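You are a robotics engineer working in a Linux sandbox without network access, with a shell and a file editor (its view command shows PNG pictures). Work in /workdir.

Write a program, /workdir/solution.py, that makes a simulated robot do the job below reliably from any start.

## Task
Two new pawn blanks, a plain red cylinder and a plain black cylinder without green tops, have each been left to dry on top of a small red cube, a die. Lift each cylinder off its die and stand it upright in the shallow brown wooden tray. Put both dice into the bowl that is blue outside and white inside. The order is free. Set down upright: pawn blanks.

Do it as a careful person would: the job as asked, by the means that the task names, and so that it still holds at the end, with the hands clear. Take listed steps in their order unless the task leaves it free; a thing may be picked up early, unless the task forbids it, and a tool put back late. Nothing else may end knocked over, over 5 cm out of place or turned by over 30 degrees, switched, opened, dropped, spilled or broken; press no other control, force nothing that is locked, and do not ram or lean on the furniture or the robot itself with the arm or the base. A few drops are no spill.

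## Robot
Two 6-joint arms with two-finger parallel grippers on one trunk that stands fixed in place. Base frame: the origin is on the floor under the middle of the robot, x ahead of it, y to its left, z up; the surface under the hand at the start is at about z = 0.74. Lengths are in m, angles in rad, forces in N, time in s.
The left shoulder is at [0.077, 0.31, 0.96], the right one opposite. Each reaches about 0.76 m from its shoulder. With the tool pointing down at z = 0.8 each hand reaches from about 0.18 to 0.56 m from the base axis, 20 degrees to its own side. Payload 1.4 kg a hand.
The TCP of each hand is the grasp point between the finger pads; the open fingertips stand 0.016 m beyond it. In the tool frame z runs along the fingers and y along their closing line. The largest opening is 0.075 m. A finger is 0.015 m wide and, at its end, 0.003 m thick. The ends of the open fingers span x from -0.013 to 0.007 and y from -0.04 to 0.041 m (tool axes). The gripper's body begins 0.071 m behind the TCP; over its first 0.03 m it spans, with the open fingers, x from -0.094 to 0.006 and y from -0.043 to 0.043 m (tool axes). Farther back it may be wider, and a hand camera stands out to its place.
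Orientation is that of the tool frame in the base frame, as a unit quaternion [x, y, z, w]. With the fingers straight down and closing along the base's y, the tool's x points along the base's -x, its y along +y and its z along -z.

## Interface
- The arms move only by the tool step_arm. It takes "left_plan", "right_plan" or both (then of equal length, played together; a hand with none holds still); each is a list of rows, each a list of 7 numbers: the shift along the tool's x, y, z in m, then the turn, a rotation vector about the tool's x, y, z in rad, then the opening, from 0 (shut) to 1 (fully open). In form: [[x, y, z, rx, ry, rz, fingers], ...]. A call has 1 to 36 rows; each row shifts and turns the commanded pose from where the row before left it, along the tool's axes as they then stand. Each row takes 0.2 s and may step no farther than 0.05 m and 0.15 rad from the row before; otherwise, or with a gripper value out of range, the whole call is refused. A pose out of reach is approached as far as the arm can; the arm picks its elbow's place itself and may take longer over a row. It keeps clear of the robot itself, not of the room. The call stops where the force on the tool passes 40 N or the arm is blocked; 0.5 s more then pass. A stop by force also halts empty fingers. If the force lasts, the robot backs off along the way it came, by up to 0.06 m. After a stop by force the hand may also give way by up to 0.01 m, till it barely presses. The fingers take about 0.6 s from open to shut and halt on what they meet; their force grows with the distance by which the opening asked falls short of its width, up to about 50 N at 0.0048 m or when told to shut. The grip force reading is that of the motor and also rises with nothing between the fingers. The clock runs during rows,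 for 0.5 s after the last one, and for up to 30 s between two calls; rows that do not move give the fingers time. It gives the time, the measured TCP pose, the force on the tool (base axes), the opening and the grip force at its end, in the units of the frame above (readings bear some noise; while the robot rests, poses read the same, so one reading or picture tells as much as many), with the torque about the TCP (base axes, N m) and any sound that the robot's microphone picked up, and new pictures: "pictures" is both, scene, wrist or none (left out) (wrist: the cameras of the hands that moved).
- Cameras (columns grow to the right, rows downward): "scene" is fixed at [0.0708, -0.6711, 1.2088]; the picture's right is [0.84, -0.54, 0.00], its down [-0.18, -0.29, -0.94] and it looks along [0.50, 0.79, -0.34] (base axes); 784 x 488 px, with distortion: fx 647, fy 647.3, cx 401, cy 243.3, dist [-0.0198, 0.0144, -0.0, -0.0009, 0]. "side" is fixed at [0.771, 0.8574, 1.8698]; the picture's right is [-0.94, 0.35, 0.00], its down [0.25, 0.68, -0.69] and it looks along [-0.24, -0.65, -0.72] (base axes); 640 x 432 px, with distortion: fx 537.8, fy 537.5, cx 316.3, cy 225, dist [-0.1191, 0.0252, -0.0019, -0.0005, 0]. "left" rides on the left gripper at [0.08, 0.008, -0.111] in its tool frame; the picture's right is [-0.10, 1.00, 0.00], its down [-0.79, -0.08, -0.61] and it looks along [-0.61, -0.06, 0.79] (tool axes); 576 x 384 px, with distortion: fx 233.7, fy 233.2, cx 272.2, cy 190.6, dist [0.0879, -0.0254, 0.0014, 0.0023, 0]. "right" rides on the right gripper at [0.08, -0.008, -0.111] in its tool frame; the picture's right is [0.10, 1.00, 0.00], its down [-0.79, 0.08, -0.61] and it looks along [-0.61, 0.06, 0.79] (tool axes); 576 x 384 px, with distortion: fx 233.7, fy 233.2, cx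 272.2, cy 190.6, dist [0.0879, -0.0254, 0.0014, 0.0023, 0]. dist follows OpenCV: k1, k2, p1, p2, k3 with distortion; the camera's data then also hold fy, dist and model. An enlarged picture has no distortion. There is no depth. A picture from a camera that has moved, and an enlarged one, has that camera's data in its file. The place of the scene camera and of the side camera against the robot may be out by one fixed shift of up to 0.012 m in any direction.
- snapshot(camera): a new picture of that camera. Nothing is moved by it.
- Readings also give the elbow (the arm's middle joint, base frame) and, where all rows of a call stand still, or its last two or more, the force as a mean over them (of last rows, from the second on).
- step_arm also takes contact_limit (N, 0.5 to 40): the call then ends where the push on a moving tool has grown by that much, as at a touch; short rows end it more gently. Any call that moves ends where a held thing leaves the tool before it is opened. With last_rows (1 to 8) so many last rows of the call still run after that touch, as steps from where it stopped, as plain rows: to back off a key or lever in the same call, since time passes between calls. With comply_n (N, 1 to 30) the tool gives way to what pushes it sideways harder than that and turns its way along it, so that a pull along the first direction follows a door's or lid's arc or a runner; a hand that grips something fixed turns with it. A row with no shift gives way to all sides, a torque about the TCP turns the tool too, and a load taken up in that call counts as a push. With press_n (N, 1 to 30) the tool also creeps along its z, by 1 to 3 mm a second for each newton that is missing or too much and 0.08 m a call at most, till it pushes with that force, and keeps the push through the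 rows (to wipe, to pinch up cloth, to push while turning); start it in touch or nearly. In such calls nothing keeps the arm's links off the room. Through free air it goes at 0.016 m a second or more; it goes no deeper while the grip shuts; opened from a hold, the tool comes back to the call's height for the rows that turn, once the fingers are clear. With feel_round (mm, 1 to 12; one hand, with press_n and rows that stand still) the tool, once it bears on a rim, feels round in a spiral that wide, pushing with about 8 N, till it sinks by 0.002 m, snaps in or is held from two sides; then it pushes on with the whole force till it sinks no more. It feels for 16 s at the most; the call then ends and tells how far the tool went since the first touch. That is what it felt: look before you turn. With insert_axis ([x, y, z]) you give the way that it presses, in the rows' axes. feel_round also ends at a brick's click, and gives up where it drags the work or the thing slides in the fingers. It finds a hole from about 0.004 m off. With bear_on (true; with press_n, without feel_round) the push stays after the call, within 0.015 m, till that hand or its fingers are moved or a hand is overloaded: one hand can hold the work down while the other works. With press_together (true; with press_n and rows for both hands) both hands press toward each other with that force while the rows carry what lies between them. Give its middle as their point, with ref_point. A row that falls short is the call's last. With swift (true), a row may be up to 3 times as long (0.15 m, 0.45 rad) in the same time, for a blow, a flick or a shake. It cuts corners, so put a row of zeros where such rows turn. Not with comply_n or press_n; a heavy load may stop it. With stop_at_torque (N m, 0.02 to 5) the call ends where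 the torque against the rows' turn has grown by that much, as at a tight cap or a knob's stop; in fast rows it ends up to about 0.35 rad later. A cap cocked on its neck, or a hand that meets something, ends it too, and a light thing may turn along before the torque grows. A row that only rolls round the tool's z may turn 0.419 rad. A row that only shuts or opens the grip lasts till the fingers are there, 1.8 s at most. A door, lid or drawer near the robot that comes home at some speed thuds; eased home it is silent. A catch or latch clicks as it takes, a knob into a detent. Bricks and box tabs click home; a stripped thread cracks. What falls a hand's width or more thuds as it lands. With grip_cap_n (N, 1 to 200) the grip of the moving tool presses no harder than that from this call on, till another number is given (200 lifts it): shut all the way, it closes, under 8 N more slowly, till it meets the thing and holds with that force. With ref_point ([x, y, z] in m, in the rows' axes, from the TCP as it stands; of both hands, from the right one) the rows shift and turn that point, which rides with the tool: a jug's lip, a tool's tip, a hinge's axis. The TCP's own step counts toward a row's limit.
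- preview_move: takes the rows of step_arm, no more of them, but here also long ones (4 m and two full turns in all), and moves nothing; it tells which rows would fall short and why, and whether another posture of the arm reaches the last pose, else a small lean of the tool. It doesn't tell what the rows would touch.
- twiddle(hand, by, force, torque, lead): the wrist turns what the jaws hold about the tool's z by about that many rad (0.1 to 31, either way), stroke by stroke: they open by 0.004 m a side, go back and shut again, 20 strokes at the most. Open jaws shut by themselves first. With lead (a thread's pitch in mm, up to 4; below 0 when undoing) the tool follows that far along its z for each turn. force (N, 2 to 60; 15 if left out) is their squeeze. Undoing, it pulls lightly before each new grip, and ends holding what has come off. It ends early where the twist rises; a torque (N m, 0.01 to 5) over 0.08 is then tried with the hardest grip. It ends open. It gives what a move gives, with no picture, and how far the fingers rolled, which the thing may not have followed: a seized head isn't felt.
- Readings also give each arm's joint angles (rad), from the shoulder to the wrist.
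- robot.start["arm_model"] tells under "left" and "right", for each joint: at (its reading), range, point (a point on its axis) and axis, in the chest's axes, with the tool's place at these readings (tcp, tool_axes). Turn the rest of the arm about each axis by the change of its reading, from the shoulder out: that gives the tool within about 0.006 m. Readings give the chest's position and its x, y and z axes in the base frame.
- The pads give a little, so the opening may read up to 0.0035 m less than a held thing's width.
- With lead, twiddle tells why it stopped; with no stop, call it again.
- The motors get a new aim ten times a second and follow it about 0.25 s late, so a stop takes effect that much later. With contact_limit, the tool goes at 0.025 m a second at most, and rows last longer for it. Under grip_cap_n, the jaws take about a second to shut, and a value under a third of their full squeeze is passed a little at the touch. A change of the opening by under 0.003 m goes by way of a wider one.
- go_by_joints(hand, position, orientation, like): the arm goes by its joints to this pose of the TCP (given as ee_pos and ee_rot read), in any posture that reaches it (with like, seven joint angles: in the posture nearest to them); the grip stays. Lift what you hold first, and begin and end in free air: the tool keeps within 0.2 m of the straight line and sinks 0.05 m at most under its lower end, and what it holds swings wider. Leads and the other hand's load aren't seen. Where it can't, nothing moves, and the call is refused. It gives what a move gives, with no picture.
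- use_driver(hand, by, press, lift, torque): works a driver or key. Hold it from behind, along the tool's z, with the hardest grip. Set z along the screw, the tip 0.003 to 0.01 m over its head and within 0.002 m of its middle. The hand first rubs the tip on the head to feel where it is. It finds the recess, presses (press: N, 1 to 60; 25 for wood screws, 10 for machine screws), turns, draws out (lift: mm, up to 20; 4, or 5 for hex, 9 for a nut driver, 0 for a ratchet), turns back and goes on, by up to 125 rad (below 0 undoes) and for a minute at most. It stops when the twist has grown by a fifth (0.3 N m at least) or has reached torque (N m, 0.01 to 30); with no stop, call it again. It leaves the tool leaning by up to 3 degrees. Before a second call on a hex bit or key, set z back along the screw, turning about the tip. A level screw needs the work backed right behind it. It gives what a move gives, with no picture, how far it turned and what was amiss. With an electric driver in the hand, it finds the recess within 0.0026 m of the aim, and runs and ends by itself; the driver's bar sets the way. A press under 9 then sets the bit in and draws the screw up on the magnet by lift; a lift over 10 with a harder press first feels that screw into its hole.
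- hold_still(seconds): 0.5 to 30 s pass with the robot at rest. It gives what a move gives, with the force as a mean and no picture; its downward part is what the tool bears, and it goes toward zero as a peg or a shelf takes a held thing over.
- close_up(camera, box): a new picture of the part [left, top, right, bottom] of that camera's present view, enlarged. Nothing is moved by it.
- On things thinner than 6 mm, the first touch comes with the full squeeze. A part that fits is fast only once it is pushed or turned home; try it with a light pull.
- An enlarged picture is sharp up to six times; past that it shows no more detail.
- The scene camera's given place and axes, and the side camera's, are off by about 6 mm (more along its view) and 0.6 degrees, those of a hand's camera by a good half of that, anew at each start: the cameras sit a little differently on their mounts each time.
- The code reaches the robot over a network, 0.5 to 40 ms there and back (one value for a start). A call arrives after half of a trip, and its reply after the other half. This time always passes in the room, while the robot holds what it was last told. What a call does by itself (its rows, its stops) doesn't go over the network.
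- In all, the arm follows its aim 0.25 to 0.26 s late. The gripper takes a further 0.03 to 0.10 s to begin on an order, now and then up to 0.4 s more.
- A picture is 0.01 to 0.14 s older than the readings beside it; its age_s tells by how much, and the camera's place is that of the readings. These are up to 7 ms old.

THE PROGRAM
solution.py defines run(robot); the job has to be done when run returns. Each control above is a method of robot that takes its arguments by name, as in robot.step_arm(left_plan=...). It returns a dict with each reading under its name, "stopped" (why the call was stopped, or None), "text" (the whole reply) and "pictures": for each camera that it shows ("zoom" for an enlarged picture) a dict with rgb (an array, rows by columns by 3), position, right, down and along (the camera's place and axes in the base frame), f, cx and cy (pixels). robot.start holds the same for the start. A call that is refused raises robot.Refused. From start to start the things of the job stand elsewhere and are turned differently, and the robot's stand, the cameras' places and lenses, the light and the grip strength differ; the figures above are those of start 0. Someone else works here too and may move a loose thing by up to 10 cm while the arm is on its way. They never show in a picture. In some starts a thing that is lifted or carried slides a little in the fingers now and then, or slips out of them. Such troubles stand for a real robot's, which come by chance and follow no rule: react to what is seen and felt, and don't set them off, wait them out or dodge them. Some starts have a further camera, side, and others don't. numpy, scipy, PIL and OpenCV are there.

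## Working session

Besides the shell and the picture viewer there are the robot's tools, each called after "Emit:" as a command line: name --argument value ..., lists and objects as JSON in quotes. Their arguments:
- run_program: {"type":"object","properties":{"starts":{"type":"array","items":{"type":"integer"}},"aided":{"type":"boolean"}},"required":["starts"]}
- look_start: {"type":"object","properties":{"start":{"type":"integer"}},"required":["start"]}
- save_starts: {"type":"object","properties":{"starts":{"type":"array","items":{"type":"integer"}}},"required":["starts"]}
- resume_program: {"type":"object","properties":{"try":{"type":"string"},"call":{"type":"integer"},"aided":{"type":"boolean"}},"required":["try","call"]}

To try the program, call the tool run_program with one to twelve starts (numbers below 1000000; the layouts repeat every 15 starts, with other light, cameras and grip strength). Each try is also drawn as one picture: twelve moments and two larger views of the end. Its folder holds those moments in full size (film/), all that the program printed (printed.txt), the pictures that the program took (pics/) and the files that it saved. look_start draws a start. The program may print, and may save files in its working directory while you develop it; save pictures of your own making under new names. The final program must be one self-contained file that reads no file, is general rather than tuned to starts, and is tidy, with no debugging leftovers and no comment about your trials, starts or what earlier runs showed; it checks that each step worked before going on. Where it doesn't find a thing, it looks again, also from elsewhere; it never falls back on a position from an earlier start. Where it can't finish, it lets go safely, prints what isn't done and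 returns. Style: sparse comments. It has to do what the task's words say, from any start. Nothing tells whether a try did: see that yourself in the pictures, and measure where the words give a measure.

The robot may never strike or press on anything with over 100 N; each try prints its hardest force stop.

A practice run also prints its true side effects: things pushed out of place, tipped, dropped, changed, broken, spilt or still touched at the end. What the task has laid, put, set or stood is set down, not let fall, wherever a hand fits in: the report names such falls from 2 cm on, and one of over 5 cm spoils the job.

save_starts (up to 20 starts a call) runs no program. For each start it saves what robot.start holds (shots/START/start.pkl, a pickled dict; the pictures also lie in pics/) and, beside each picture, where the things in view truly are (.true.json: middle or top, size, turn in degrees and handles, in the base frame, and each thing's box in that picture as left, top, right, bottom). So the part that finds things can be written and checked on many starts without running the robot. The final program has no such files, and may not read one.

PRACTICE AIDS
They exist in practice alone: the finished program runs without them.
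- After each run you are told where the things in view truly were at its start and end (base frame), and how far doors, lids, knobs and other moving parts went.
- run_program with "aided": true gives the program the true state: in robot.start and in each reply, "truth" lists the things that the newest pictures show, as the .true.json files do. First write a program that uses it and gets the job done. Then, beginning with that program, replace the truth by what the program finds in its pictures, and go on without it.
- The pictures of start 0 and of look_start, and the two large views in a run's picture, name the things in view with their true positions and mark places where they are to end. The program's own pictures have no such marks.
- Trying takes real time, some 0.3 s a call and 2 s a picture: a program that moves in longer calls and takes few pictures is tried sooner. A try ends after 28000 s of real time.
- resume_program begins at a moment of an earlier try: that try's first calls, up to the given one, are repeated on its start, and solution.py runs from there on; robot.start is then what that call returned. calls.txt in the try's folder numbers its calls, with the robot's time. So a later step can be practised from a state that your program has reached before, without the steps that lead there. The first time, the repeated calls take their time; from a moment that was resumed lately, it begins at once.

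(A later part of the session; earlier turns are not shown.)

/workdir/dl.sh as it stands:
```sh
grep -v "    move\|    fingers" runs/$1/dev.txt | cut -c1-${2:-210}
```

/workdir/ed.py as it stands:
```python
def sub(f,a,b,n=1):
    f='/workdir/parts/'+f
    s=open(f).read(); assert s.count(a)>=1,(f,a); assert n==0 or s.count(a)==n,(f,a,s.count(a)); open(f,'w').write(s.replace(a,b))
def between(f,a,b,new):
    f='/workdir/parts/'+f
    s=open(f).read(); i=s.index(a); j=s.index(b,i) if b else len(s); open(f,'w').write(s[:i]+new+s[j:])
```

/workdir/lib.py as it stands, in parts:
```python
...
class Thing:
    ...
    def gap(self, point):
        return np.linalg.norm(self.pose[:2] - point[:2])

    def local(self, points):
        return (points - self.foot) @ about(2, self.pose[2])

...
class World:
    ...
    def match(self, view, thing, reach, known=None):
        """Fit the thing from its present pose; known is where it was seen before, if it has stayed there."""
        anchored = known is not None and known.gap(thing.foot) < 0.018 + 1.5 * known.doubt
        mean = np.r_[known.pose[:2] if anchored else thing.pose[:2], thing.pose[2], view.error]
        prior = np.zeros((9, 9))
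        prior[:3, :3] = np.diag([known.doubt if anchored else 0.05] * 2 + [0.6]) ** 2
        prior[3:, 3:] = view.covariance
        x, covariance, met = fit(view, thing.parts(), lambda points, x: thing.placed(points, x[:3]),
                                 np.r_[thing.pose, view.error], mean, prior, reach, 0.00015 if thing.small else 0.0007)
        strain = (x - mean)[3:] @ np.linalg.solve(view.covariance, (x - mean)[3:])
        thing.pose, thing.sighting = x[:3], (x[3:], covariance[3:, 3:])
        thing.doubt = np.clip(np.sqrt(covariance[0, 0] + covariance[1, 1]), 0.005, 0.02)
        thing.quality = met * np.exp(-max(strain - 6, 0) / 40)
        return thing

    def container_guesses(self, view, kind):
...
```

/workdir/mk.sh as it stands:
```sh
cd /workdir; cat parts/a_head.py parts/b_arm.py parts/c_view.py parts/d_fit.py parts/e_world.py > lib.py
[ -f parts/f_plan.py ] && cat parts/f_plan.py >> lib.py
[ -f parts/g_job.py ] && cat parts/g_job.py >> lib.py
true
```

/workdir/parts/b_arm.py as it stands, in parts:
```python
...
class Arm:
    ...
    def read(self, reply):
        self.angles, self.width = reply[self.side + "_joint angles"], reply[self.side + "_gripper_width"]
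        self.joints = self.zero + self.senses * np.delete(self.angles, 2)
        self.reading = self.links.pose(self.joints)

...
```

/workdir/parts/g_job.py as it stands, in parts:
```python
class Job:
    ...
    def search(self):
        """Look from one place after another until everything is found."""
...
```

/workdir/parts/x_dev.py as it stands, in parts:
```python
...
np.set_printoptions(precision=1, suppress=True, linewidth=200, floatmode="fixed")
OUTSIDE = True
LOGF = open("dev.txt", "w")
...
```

```bash
cd /workdir && cat > /tmp/e.py <<'EOF'
import sys; sys.path.insert(0,'/workdir')
from ed import *
sub('e_world.py','''        anchored = known is not None and known.gap(thing.foot) < 0.018 + 1.5 * known.doubt
''','''        anchored = thing.near(known)
''')
sub('e_world.py','''        thing.quality = met * np.exp(-max(strain - 6, 0) / 40)
        return thing
''','''        thing.quality = met * np.exp(-max(strain - 6, 0) / 40)
        return self.match(view, thing, reach, known) if thing.near(known) and not anchored else thing
''')
sub('d_fit.py','''    def local(self, points):''','''    def near(self, known):
        return known is not None and known.gap(self.pose) < 0.018 + 1.5 * known.doubt

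    def local(self, points):''')
sub('x_dev.py','OUTSIDE = True','OUTSIDE = False')
EOF
python3 /tmp/e.py && sh mk.sh && cat lib.py parts/x_dev.py > solution.py && python3 -c "import lib"
```

```text
(no output)
```

Emit:
run_program --starts '[45,46,47,48,49,50]'

```text
start 45: the program ran to its end; ended at 129 s after 147 calls; force stops 0; side effects: none; picture: runs/013_start45/film.png
truly, at the start (base frame, m): pawn blank middle [0.43, 0.05, 0.771], turned -90.0 degrees; piece tray top [0.586, 0.088, 0.745], turned 41.0 degrees; pawn blank middle [0.43, -0.1, 0.771], turned -90.0 degrees; dice middle [0.43, 0.05, 0.748], turned -90.0 degrees; bowl middle [0.623, -0.167, 0.774], turned 15.0 degrees; dice middle [0.43, -0.1, 0.748], turned -90.0 degrees; chess rook middle [0.655, 0.498, 0.795], turned -91.0 degrees; chess pawn middle [0.654, 0.529, 0.793], turned -98.0 degrees; kitchen scale tare button middle [0.559, -0.41, 0.759], slid to -0.0 (shut 0.0, open 0.002); piece tray middle [0.586, 0.088, 0.751], turned 41.0 degrees
truly, at the end (base frame, m): pawn blank middle [0.615, 0.107, 0.76], turned -60.0 degrees; piece tray top [0.586, 0.088, 0.745], turned 41.0 degrees; pawn blank middle [0.568, 0.072, 0.76], turned -82.0 degrees; dice middle [0.606, -0.171, 0.756], turned -166.0 degrees; bowl middle [0.623, -0.167, 0.774], turned 15.0 degrees; dice middle [0.633, -0.165, 0.756], turned -76.0 degrees; work light switch middle [0.542, -0.54, 0.769], turned to 10.0 degrees (shut -10.0, open 10.0); kitchen scale tare button middle [0.559, -0.41, 0.759], slid to -0.0 (shut 0.0, open 0.002); adapter plug middle [0.62, -0.54, 0.788], turned 90.0 degrees; chess rook middle [0.655, 0.498, 0.795], turned -91.0 degrees; chess pawn middle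 [0.654, 0.529, 0.793], turned -98.0 degrees; chess knight middle [0.682, 0.497, 0.798], turned -60.0 degrees; kitchen scale middle [0.645, -0.355, 0.749], turned -90.0 degrees; chess pawn middle [0.678, 0.528, 0.793], turned -140.0 degrees
truly, parts that move: kitchen scale tare button slides from 0 (shut) to 2 (open) mm: -0 at the start, -0 to -0 on the way, -0 at the end; work light switch turns from -10 (shut) to 10 (open) degrees: 10 at the start, 10 to 10 on the way, 10 at the end; clock start key slides from 0 (shut) to 2 (open) mm: -0 at the start, -0 to -0 on the way, -0 at the end; clock minutes key slides from 0 (shut) to 2 (open) mm: -0 at the start, -0 to -0 on the way, -0 at the end; clock clear key slides from 0 (shut) to 2 (open) mm: -0 at the start, -0 to -0 on the way, -0 at the end; clock rocker turns from -6 (shut) to 6 (open) degrees: 6 at the start, 6 to 6 on the way, 6 at the end; clock battery lid turns from 0 (shut) to 110 (open) degrees: -0 at the start, -0 to -0 on the way, -0 at the end
Both pawn blanks stand in the tray and both dice lie in the bowl.

start 46: the program ran to its end; ended at 132 s after 146 calls; force stops 0; side effects: none; picture: runs/013_start46/film.png
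truly, at the start (base frame, m): pawn blank middle [0.38, 0.1, 0.771], turned -90.0 degrees; piece tray top [0.518, 0.158, 0.745], turned 137.0 degrees; pawn blank middle [0.38, -0.05, 0.771], turned -90.0 degrees; dice middle [0.38, 0.1, 0.748], turned -90.0 degrees; bowl middle [0.51, -0.065, 0.774], turned -8.0 degrees; dice middle [0.38, -0.05, 0.748], turned -90.0 degrees; piece tray middle [0.518, 0.158, 0.751], turned 137.0 degrees; kitchen scale tare button middle [0.509, -0.36, 0.759], slid to -0.0 (shut 0.0, open 0.002)
truly, at the end (base frame, m): pawn blank middle [0.545, 0.136, 0.76], turned -77.0 degrees; piece tray top [0.519, 0.158, 0.745], turned 137.0 degrees; pawn blank middle [0.509, 0.167, 0.76], turned -75.0 degrees; dice middle [0.512, -0.066, 0.756], turned -131.0 degrees; bowl middle [0.51, -0.065, 0.774], turned -8.0 degrees; dice middle [0.497, -0.085, 0.756], turned -20.0 degrees; work light switch middle [0.492, -0.49, 0.769], turned to 10.0 degrees (shut -10.0, open 10.0); kitchen scale tare button middle [0.509, -0.36, 0.759], slid to -0.0 (shut 0.0, open 0.002); adapter plug middle [0.57, -0.49, 0.788], turned 90.0 degrees; chess rook middle [0.605, 0.548, 0.795], turned -91.0 degrees; chess pawn middle [0.604, 0.579, 0.793], turned -98.0 degrees; chess knight middle [0.632, 0.547, 0.798], turned -60.0 degrees; chess pawn middle [0.628, 0.578, 0.793], turned -140.0 degrees; kitchen scale middle [0.595, -0.305, 0.749], turned -90.0 degrees; chess bishop middle [0.657, 0.55, 0.798], turned -4.0 degrees; chess pawn middle [0.657, 0.579, 0.793], turned -35.0 degrees
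truly, parts that move: kitchen scale tare button slides from 0 (shut) to 2 (open) mm: -0 at the start, -0 to -0 on the way, -0 at the end; work light switch turns from -10 (shut) to 10 (open) degrees: 10 at the start, 10 to 10 on the way, 10 at the end; clock start key slides from 0 (shut) to 2 (open) mm: -0 at the start, -0 to -0 on the way, -0 at the end; clock minutes key slides from 0 (shut) to 2 (open) mm: -0 at the start, -0 to -0 on the way, -0 at the end; clock clear key slides from 0 (shut) to 2 (open) mm: -0 at the start, -0 to -0 on the way, -0 at the end; clock rocker turns from -6 (shut) to 6 (open) degrees: 6 at the start, 6 to 6 on the way, 6 at the end; clock battery lid turns from 0 (shut) to 110 (open) degrees: -0 at the start, -0 to -0 on the way, -0 at the end
Both pawn blanks stand in the tray and both dice lie in the bowl.

start 47: the program ran to its end; ended at 148 s after 154 calls; force stops 0; side effects: none; picture: runs/013_start47/film.png
truly, at the start (base frame, m): pawn blank middle [0.38, 0.1, 0.771], turned -90.0 degrees; piece tray top [0.518, 0.123, 0.745], turned 95.0 degrees; pawn blank middle [0.38, -0.05, 0.771], turned -90.0 degrees; dice middle [0.38, 0.1, 0.748], turned -90.0 degrees; bowl middle [0.606, -0.121, 0.774], turned -174.0 degrees; dice middle [0.38, -0.05, 0.748], turned -90.0 degrees; piece tray middle [0.518, 0.123, 0.751], turned 95.0 degrees; kitchen scale tare button middle [0.509, -0.36, 0.759], slid to -0.0 (shut 0.0, open 0.002); kitchen scale middle [0.595, -0.305, 0.749], turned -90.0 degrees
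truly, at the end (base frame, m): pawn blank middle [0.517, 0.152, 0.76], turned -105.0 degrees; piece tray top [0.518, 0.123, 0.745], turned 95.0 degrees; pawn blank middle [0.525, 0.108, 0.76], turned -87.0 degrees; dice middle [0.61, -0.121, 0.756], turned -161.0 degrees; bowl middle [0.606, -0.121, 0.774], turned -174.0 degrees; dice middle [0.582, -0.131, 0.756], turned -65.0 degrees; work light switch middle [0.492, -0.49, 0.769], turned to 10.0 degrees (shut -10.0, open 10.0); kitchen scale tare button middle [0.509, -0.36, 0.759], slid to -0.0 (shut 0.0, open 0.002); adapter plug middle [0.57, -0.49, 0.788], turned 90.0 degrees; kitchen scale middle [0.595, -0.305, 0.749], turned -90.0 degrees
truly, parts that move: kitchen scale tare button slides from 0 (shut) to 2 (open) mm: -0 at the start, -0 to -0 on the way, -0 at the end; work light switch turns from -10 (shut) to 10 (open) degrees: 10 at the start, 10 to 10 on the way, 10 at the end; clock start key slides from 0 (shut) to 2 (open) mm: -0 at the start, -0 to -0 on the way, -0 at the end; clock minutes key slides from 0 (shut) to 2 (open) mm: -0 at the start, -0 to -0 on the way, -0 at the end; clock clear key slides from 0 (shut) to 2 (open) mm: -0 at the start, -0 to -0 on the way, -0 at the end; clock rocker turns from -6 (shut) to 6 (open) degrees: 6 at the start, 6 to 6 on the way, 6 at the end; clock battery lid turns from 0 (shut) to 110 (open) degrees: -0 at the start, -0 to -0 on the way, -0 at the end
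Both pawn blanks stand in the tray and both dice lie in the bowl.

start 48: the program ran to its end; ended at 129 s after 139 calls; force stops 0; side effects: none; picture: runs/013_start48/film.png
truly, at the start (base frame, m): pawn blank middle [0.43, 0.05, 0.771], turned -90.0 degrees; piece tray top [0.623, 0.118, 0.745], turned -173.0 degrees; pawn blank middle [0.43, -0.1, 0.771], turned -90.0 degrees; dice middle [0.43, 0.05, 0.748], turned -90.0 degrees; bowl middle [0.576, -0.149, 0.774], turned 59.0 degrees; dice middle [0.43, -0.1, 0.748], turned -90.0 degrees; kitchen scale tare button middle [0.559, -0.41, 0.759], slid to -0.0 (shut 0.0, open 0.002); chess rook middle [0.655, 0.498, 0.795], turned -91.0 degrees
truly, at the end (base frame, m): pawn blank middle [0.661, 0.122, 0.76], turned -73.0 degrees; piece tray top [0.623, 0.118, 0.745], turned -173.0 degrees; pawn blank middle [0.598, 0.113, 0.76], turned -47.0 degrees; dice middle [0.581, -0.148, 0.756], turned -164.0 degrees; bowl middle [0.576, -0.149, 0.774], turned 59.0 degrees; dice middle [0.552, -0.154, 0.756], turned -76.0 degrees; work light switch middle [0.542, -0.54, 0.769], turned to 10.0 degrees (shut -10.0, open 10.0); kitchen scale tare button middle [0.559, -0.41, 0.759], slid to -0.0 (shut 0.0, open 0.002); adapter plug middle [0.62, -0.54, 0.788], turned 90.0 degrees; chess rook middle [0.655, 0.498, 0.795], turned -91.0 degrees; chess pawn middle [0.654, 0.529, 0.793], turned -98.0 degrees; chess knight middle [0.682, 0.497, 0.798], turned -60.0 degrees; chess pawn middle [0.678, 0.528, 0.793], turned -140.0 degrees; kitchen scale middle [0.645, -0.355, 0.749], turned -90.0 degrees
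truly, parts that move: kitchen scale tare button slides from 0 (shut) to 2 (open) mm: -0 at the start, -0 to -0 on the way, -0 at the end; work light switch turns from -10 (shut) to 10 (open) degrees: 10 at the start, 10 to 10 on the way, 10 at the end; clock start key slides from 0 (shut) to 2 (open) mm: -0 at the start, -0 to -0 on the way, -0 at the end; clock minutes key slides from 0 (shut) to 2 (open) mm: -0 at the start, -0 to -0 on the way, -0 at the end; clock clear key slides from 0 (shut) to 2 (open) mm: -0 at the start, -0 to -0 on the way, -0 at the end; clock rocker turns from -6 (shut) to 6 (open) degrees: 6 at the start, 6 to 6 on the way, 6 at the end; clock battery lid turns from 0 (shut) to 110 (open) degrees: -0 at the start, -0 to -0 on the way, -0 at the end; top desk pedestal drawer slides from 0 (shut) to 455 (open) mm: 0 at the start, 0 to 0 on the way, 0 at the end
Both pawn blanks stand in the tray and both dice lie in the bowl.

start 49: the program ran to its end; ended at 124 s after 140 calls; force stops 0; side effects: none; picture: runs/013_start49/film.png
truly, at the start (base frame, m): pawn blank middle [0.48, 0.05, 0.771], turned -90.0 degrees; piece tray top [0.59, 0.086, 0.745], turned -125.0 degrees; pawn blank middle [0.48, -0.1, 0.771], turned -90.0 degrees; dice middle [0.48, 0.05, 0.748], turned -90.0 degrees; bowl middle [0.646, -0.115, 0.774], turned 168.0 degrees; dice middle [0.48, -0.1, 0.748], turned -90.0 degrees
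truly, at the end (base frame, m): pawn blank middle [0.615, 0.109, 0.76], turned -93.0 degrees; piece tray top [0.59, 0.086, 0.745], turned -125.0 degrees; pawn blank middle [0.576, 0.06, 0.76], turned -86.0 degrees; dice middle [0.658, -0.112, 0.756], turned -71.0 degrees; bowl middle [0.646, -0.115, 0.774], turned 168.0 degrees; dice middle [0.63, -0.12, 0.756], turned -71.0 degrees; work light switch middle [0.592, -0.54, 0.769], turned to 10.0 degrees (shut -10.0, open 10.0); kitchen scale tare button middle [0.609, -0.41, 0.759], slid to -0.0 (shut 0.0, open 0.002); adapter plug middle [0.67, -0.54, 0.788], turned 90.0 degrees
truly, parts that move: work light switch turns from -10 (shut) to 10 (open) degrees: 10 at the start, 10 to 10 on the way, 10 at the end; kitchen scale tare button slides from 0 (shut) to 2 (open) mm: -0 at the start, -0 to -0 on the way, -0 at the end; clock start key slides from 0 (shut) to 2 (open) mm: -0 at the start, -0 to -0 on the way, -0 at the end; clock minutes key slides from 0 (shut) to 2 (open) mm: -0 at the start, -0 to -0 on the way, -0 at the end; clock clear key slides from 0 (shut) to 2 (open) mm: -0 at the start, -0 to -0 on the way, -0 at the end; clock rocker turns from -6 (shut) to 6 (open) degrees: 6 at the start, 6 to 6 on the way, 6 at the end; clock battery lid turns from 0 (shut) to 110 (open) degrees: -0 at the start, -0 to -0 on the way, -0 at the end; top desk pedestal drawer slides from 0 (shut) to 455 (open) mm: 0 at the start, 0 to 0 on the way, 0 at the end
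Both pawn blanks stand in the tray and both dice lie in the bowl.

start 50: the program ran to its end; ended at 131 s after 144 calls; force stops 0; side effects: none; picture: runs/013_start50/film.png
truly, at the start (base frame, m): pawn blank middle [0.43, 0.05, 0.771], turned -90.0 degrees; piece tray top [0.573, 0.096, 0.745], turned 7.0 degrees; pawn blank middle [0.43, -0.1, 0.771], turned -90.0 degrees; dice middle [0.43, 0.05, 0.748], turned -90.0 degrees; bowl middle [0.58, -0.059, 0.774], turned -5.0 degrees; dice middle [0.43, -0.1, 0.748], turned -90.0 degrees; piece tray middle [0.573, 0.096, 0.751], turned 7.0 degrees; chess rook middle [0.655, 0.498, 0.795], turned -91.0 degrees; chess pawn middle [0.654, 0.529, 0.793], turned -98.0 degrees
truly, at the end (base frame, m): pawn blank middle [0.61, 0.098, 0.76], turned -76.0 degrees; piece tray top [0.573, 0.096, 0.745], turned 7.0 degrees; pawn blank middle [0.547, 0.094, 0.76], turned -35.0 degrees; dice middle [0.596, -0.073, 0.756], turned -133.0 degrees; bowl middle [0.58, -0.059, 0.774], turned -5.0 degrees; dice middle [0.578, -0.049, 0.756], turned -46.0 degrees; work light switch middle [0.542, -0.54, 0.769], turned to 10.0 degrees (shut -10.0, open 10.0); kitchen scale tare button middle [0.559, -0.41, 0.759], slid to -0.0 (shut 0.0, open 0.002); adapter plug middle [0.62, -0.54, 0.788], turned 90.0 degrees; chess rook middle [0.655, 0.498, 0.795], turned -91.0 degrees; chess pawn middle [0.654, 0.529, 0.793], turned -98.0 degrees; kitchen scale middle [0.645, -0.355, 0.749], turned -90.0 degrees; chess knight middle [0.682, 0.497, 0.798], turned -60.0 degrees; chess pawn middle [0.678, 0.528, 0.793], turned -140.0 degrees
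truly, parts that move: work light switch turns from -10 (shut) to 10 (open) degrees: 10 at the start, 10 to 10 on the way, 10 at the end; kitchen scale tare button slides from 0 (shut) to 2 (open) mm: -0 at the start, -0 to -0 on the way, -0 at the end; clock start key slides from 0 (shut) to 2 (open) mm: -0 at the start, -0 to -0 on the way, -0 at the end; clock minutes key slides from 0 (shut) to 2 (open) mm: -0 at the start, -0 to -0 on the way, -0 at the end; clock clear key slides from 0 (shut) to 2 (open) mm: -0 at the start, -0 to -0 on the way, -0 at the end; clock rocker turns from -6 (shut) to 6 (open) degrees: 6 at the start, 6 to 6 on the way, 6 at the end; clock battery lid turns from 0 (shut) to 110 (open) degrees: -0 at the start, -0 to -0 on the way, -0 at the end
Both pawn blanks stand in the tray and both dice lie in the bowl.
```

```bash
cd /workdir && cat > an.py <<'EOF'
import sys,re,glob,numpy as np
def vec(s): return np.array([float(x) for x in re.findall(r'-?\d+\.?\d*',s)])
for d in sorted(sum((glob.glob(f'runs/{a}*') for a in sys.argv[1:]),[])):
    try: L=open(d+'/dev.txt').read().split('\n')
    except OSError: continue
    out=[];touch=[];refq=[];met=[];fill=[];offs=[];grasp=[];wid=[];cnt=[];drop=[];rch=[]
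    for l in L:
        if re.search('SETBACK|STOPPED|SOUND|OUT OF REACH|REFUSED',l): out.append(l[:170])
        if 'mount' in l and 'False' in l: out.append(l)
        if m:=re.search(r'in hand \d+ fill (\S+) met (\S+)/(\d) w (\S+) middle \[.*?\] change (\[.*?\]) upright (\S+) change (\S+)',l):
            met.append(float(m[2]));fill.append(float(m[1]));wid.append(float(m[4]))
            if np.abs(vec(m[5])).max()>0.1 or m[3]!='1': out.append(l[:170])
        if m:=re.search(r'touch rel. expected (\[.*?\])',l): touch.append(vec(m[1]))
        if m:=re.search(r'refine \d+ (\w+) \S+ q(\S+)/(\d+) change (\[.*?\])',l):
            refq.append(float(m[2]));rch.append(np.linalg.norm(vec(m[4])))
        if m:=re.search(r'move .* off (\[.*?\])',l):
            offs.append(np.linalg.norm(vec(m[1])))
            if offs[-1]>9: out.append(l[:170])
        if m:=re.search(r"GRASP (\S+?)\(.*?\)q\S+ (\S+) \('(\w)\w+', (-?\d+), (\d+)",l): grasp.append(f'{m[1][:3]}:{m[3]}{m[4]}/{m[5]}')
        if m:=re.search(r'count \d+ (\d) (\S+)',l): cnt.append(m[2])
        if m:=re.search(r'DELIVER (\S+) (\w+) \w+ \(array\((\[.*?\])',l):
            if m[2]=='table' or float(m[1])>7: out.append(l[:120])
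    print(d[5:],L[-2].strip(),'| refq min %.2f chg max %.1f,%.1f| met min %.2f fill min %.2f| touch z'%(min(refq),max(rch[::2]),max(rch[1::2]),min(met),min(fill)),[round(t[2]) for t in touch],'xy',[round(np.hypot(*t[:2])) for t in touch],'cnt',' '.join(cnt),'|',' '.join(grasp[1::2]))
    for l in out: print('     ',l)
EOF
python3 an.py 013
```

```text
013_start45 147 128.7 END | refq min 0.84 chg max 4.6,2.2| met min 0.44 fill min 0.68| touch z [1, 0, -2, -2] xy [5, 6, 2, 0] cnt 0.00 0.78 0.78 1.57 | sta:l-35/30 sta:r29/39 die:r-1/30 die:r89/30
013_start46 146 132.4 END | refq min 0.83 chg max 4.9,3.1| met min 0.43 fill min 0.68| touch z [-2, 2, -3, -2] xy [3, 1, 1, 1] cnt 0.00 0.00 0.00 0.00 0.81 0.77 1.52 | sta:l-33/30 sta:l-49/30 die:l0/30 die:r-1/30
       61  48.9  in hand 61 fill 0.81 met 0.62/1 w 17.2 middle [-5.2  0.2  7.3] change [-2.4  0.2 -1.7] upright 35.1 change 5.4
013_start47 154 148.2 END | refq min 0.77 chg max 4.8,3.1| met min 0.00 fill min 0.67| touch z [2, 0, -1, -4] xy [4, 2, 0, 1] cnt 0.00 0.00 0.00 0.00 0.80 0.79 1.43 | sta:r39/33 sta:l-32/27 die:r89/30 die:r-1/30
      101  96.5  in hand 101 fill 0.73 met 0.90/1 w 14.8 middle [ 0.1 -0.1 12.4] change [-1.9 -0.1 -2.5] upright 33.2 change 3.1
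013_start48 139 129.2 END | refq min 0.68 chg max 3.5,5.6| met min 0.56 fill min 0.60| touch z [0, 0, -3, -3] xy [4, 5, 1, 1] cnt 0.00 0.00 0.62 | sta:l-34/36 sta:l-47/30 die:r91/30 die:r2/30
      103  94.4     move r 6 to [412.2 -86.4 865.0] [ 0.4 20.0] off [-7.3 -4.9 -7.2] F [-0.9 -1.2 -4.6]
013_start49 140 124.4 END | refq min 0.69 chg max 5.3,2.7| met min 0.59 fill min 0.65| touch z [0, -2, -3, -2] xy [5, 2, 2, 1] cnt 0.00 0.00 0.78 0.76 1.55 | sta:l-17/30 sta:l-45/30 die:r-2/30 die:r-1/30
013_start50 144 131.0 END | refq min 0.83 chg max 5.4,2.8| met min 0.44 fill min 0.57| touch z [0, 3, 4, -2] xy [4, 1, 3, 1] cnt 0.00 0.00 0.00 0.79 0.80 1.51 | sta:l-35/30 sta:l-48/30 die:l1/30 die:r1/30
       57  46.5  in hand 57 fill 0.80 met 0.68/1 w 17.2 middle [-3.4  0.3  6.6] change [-3.3  0.3 -2.7] upright 33.6 change 3.7
       90  74.8  in hand 90 fill 0.70 met 0.64/1 w 14.8 middle [-1.9  0.4 12.9] change [-1.8  0.4 -1.7] upright 33.1 change 3.1
       94  77.4  in hand 94 fill 0.57 met 0.61/1 w 14.8 middle [-4.0  0.4 10.9] change [-2.0 -0.1 -2.1] upright 41.2 change 8.1
```

```bash
cd /workdir && sh dl.sh 013_start48 190 | sed -n '/GRASP die/,$p' | grep -v "anchor\|press"
```

```text
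 71  58.9 GRASP die(429,53,-6)q0.00 4.3 ('right', 84, 30, 0.046) 0.5s
 74  67.7 scan 74 right tray(621,117,11)q0.76 standing-b(596,111,7)q0.96 standing-r(658,123,13)q0.65 die(430,50,2)q0.60 d[1.8 8.8 3.1] w[ 0.3 -3.3  4.1]
 75  67.7  examine 75 die(430,50,2)q0.60 -> die(430,49,91)q0.90
 75  67.7 GRASP die(430,49,91)q0.90 4.0 ('right', 91, 30, 0.046) 0.1s
 78  70.0  refine 78 True die(429,48,90)q0.90 q0.92/1 change [2.6 2.2 0.6] d[1.2 8.8 5.3] w[ 0.5 -2.7  3.2]
 81  71.6  refine 81 True die(430,50,90)q0.90 q0.68/1 change [ 3.1  4.5 -1.2] d[1.0 6.5 6.0] w[ 1.4 -2.9  3.2]
 87  76.3  in hand 87 fill 0.65 met 0.88/1 w 14.9 middle [ 1.3  0.0 13.8] change [0.0 0.0 0.0] upright 30.3 change 0.0
 87  76.3 DELIVER 1.3 bowl die (array([ 581.5, -140.3,  748.0]), 17, 27) 0.1s
 90  79.5  in hand 90 fill 0.62 met 0.84/1 w 14.9 middle [ 1.3  0.0 13.8] change [0.0 0.0 0.0] upright 30.3 change 0.0
 90  79.5  count 89 0 0.00
 90  79.5 scan 89 right bowl(576,-145,-4)q0.92 tray(622,117,7)q0.85 standing-b(597,112,2)q0.99 standing-r(659,120,-1)q0.66 d[0.1 5.0 2.8] w[ 1.0 -3.0  3.2]
 90  79.5 DELIVER 1.3 bowl die (array([ 581.1, -144.0,  748.0]), 17, 27) 0.1s
 94  82.0  in hand 94 fill 0.60 met 0.79/1 w 14.9 middle [ 1.3  0.0 13.8] change [0.0 0.0 0.0] upright 30.3 change 0.0
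 97  86.2  touch rel. expected [ 0.6 -0.0 -3.1] d[0.3 3.9 3.3] w[ 1.1 -3.0  3.2]
102  91.9 scan 102 right tray(621,112,7)q0.83 standing-b(595,107,2)q0.99 standing-r(657,116,2)q0.77 d[1.2 5.4 1.4] w[ 0.6 -2.8  2.8]
102  91.9 GRASP die(431,-96,0)q0.85 5.5 ('right', 0, 30, 0.046) 0.5s
104  94.4 scan 104 right tray(621,110,8)q0.84 standing-b(595,105,1)q0.74 die(432,-99,-1)q0.70 d[0.6 3.8 0.5] w[ 0.7 -2.3  2.8]
105  94.4  examine 105 die(432,-99,-1)q0.70 -> die(433,-102,2)q0.82
105  94.4 GRASP die(433,-102,2)q0.82 5.4 ('right', 2, 30, 0.046) 0.1s
108  96.6  refine 108 True die(432,-102,-0)q0.82 q0.91/1 change [-1.1  2.3 -0.8] d[-0.3  3.9  6.0] w[ 1.6 -1.6  2.4]
111  98.2  refine 111 True die(434,-101,-0)q0.82 q0.92/1 change [ 2.6  1.1 -1.2] d[-1.5  3.0  7.3] w[ 1.3 -1.7  2.3]
117 103.2  in hand 117 fill 0.72 met 0.93/1 w 14.9 middle [ 1.8 -0.0 14.4] change [0.0 0.0 0.0] upright 30.2 change 0.0
117 103.2 DELIVER 3.2 bowl die (array([ 556.8, -150.5,  748.0]), 17, 18) 0.1s
120 105.4  in hand 120 fill 0.70 met 0.94/1 w 14.9 middle [ 1.8 -0.0 14.4] change [0.0 0.0 0.0] upright 30.2 change 0.0
121 105.4  count 121 1 0.62
121 105.4 scan 119 right bowl(575,-147,-3)q0.92 tray(623,113,7)q0.85 die(577,-148,0)q0.00 standing-b(597,107,-4)q0.98 standing-r(659,116,-3)q0.71 d[-0.0  3.7  0.3] w[ 1.2 -3.1  2.5]
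121 105.4 DELIVER 3.2 bowl die (array([ 555.8, -152.9,  748.0]), 17, 18) 0.1s
125 107.8  in hand 125 fill 0.68 met 0.56/1 w 14.9 middle [ 1.8 -0.0 14.4] change [0.0 0.0 0.0] upright 30.2 change 0.0
128 111.9  touch rel. expected [-0.6  1.1 -3.1] d[-0.0  3.5  1.2] w[ 1.6 -3.0  2.4]
133 117.5 scan 133 right tray(622,110,7)q0.79 standing-b(596,105,3)q0.99 d[0.4 3.7 0.2] w[ 0.9 -2.2  2.2]
136 124.9 scan 136 left bowl(575,-146,-1)q0.51 tray(621,118,8)q0.91 standing-r(658,122,13)q0.97 standing-b(596,113,-3)q0.96 d[-1.8 -1.2 -1.1] w[ 1.0 -1.4 -1.6]
137 124.9  examine 137 standing-r(658,122,13)q0.97 -> standing-r(659,122,24)q0.87
138 124.9  examine 138 standing-b(596,113,-3)q0.96 -> standing-b(596,113,-24)q0.79
139 129.2 END
```

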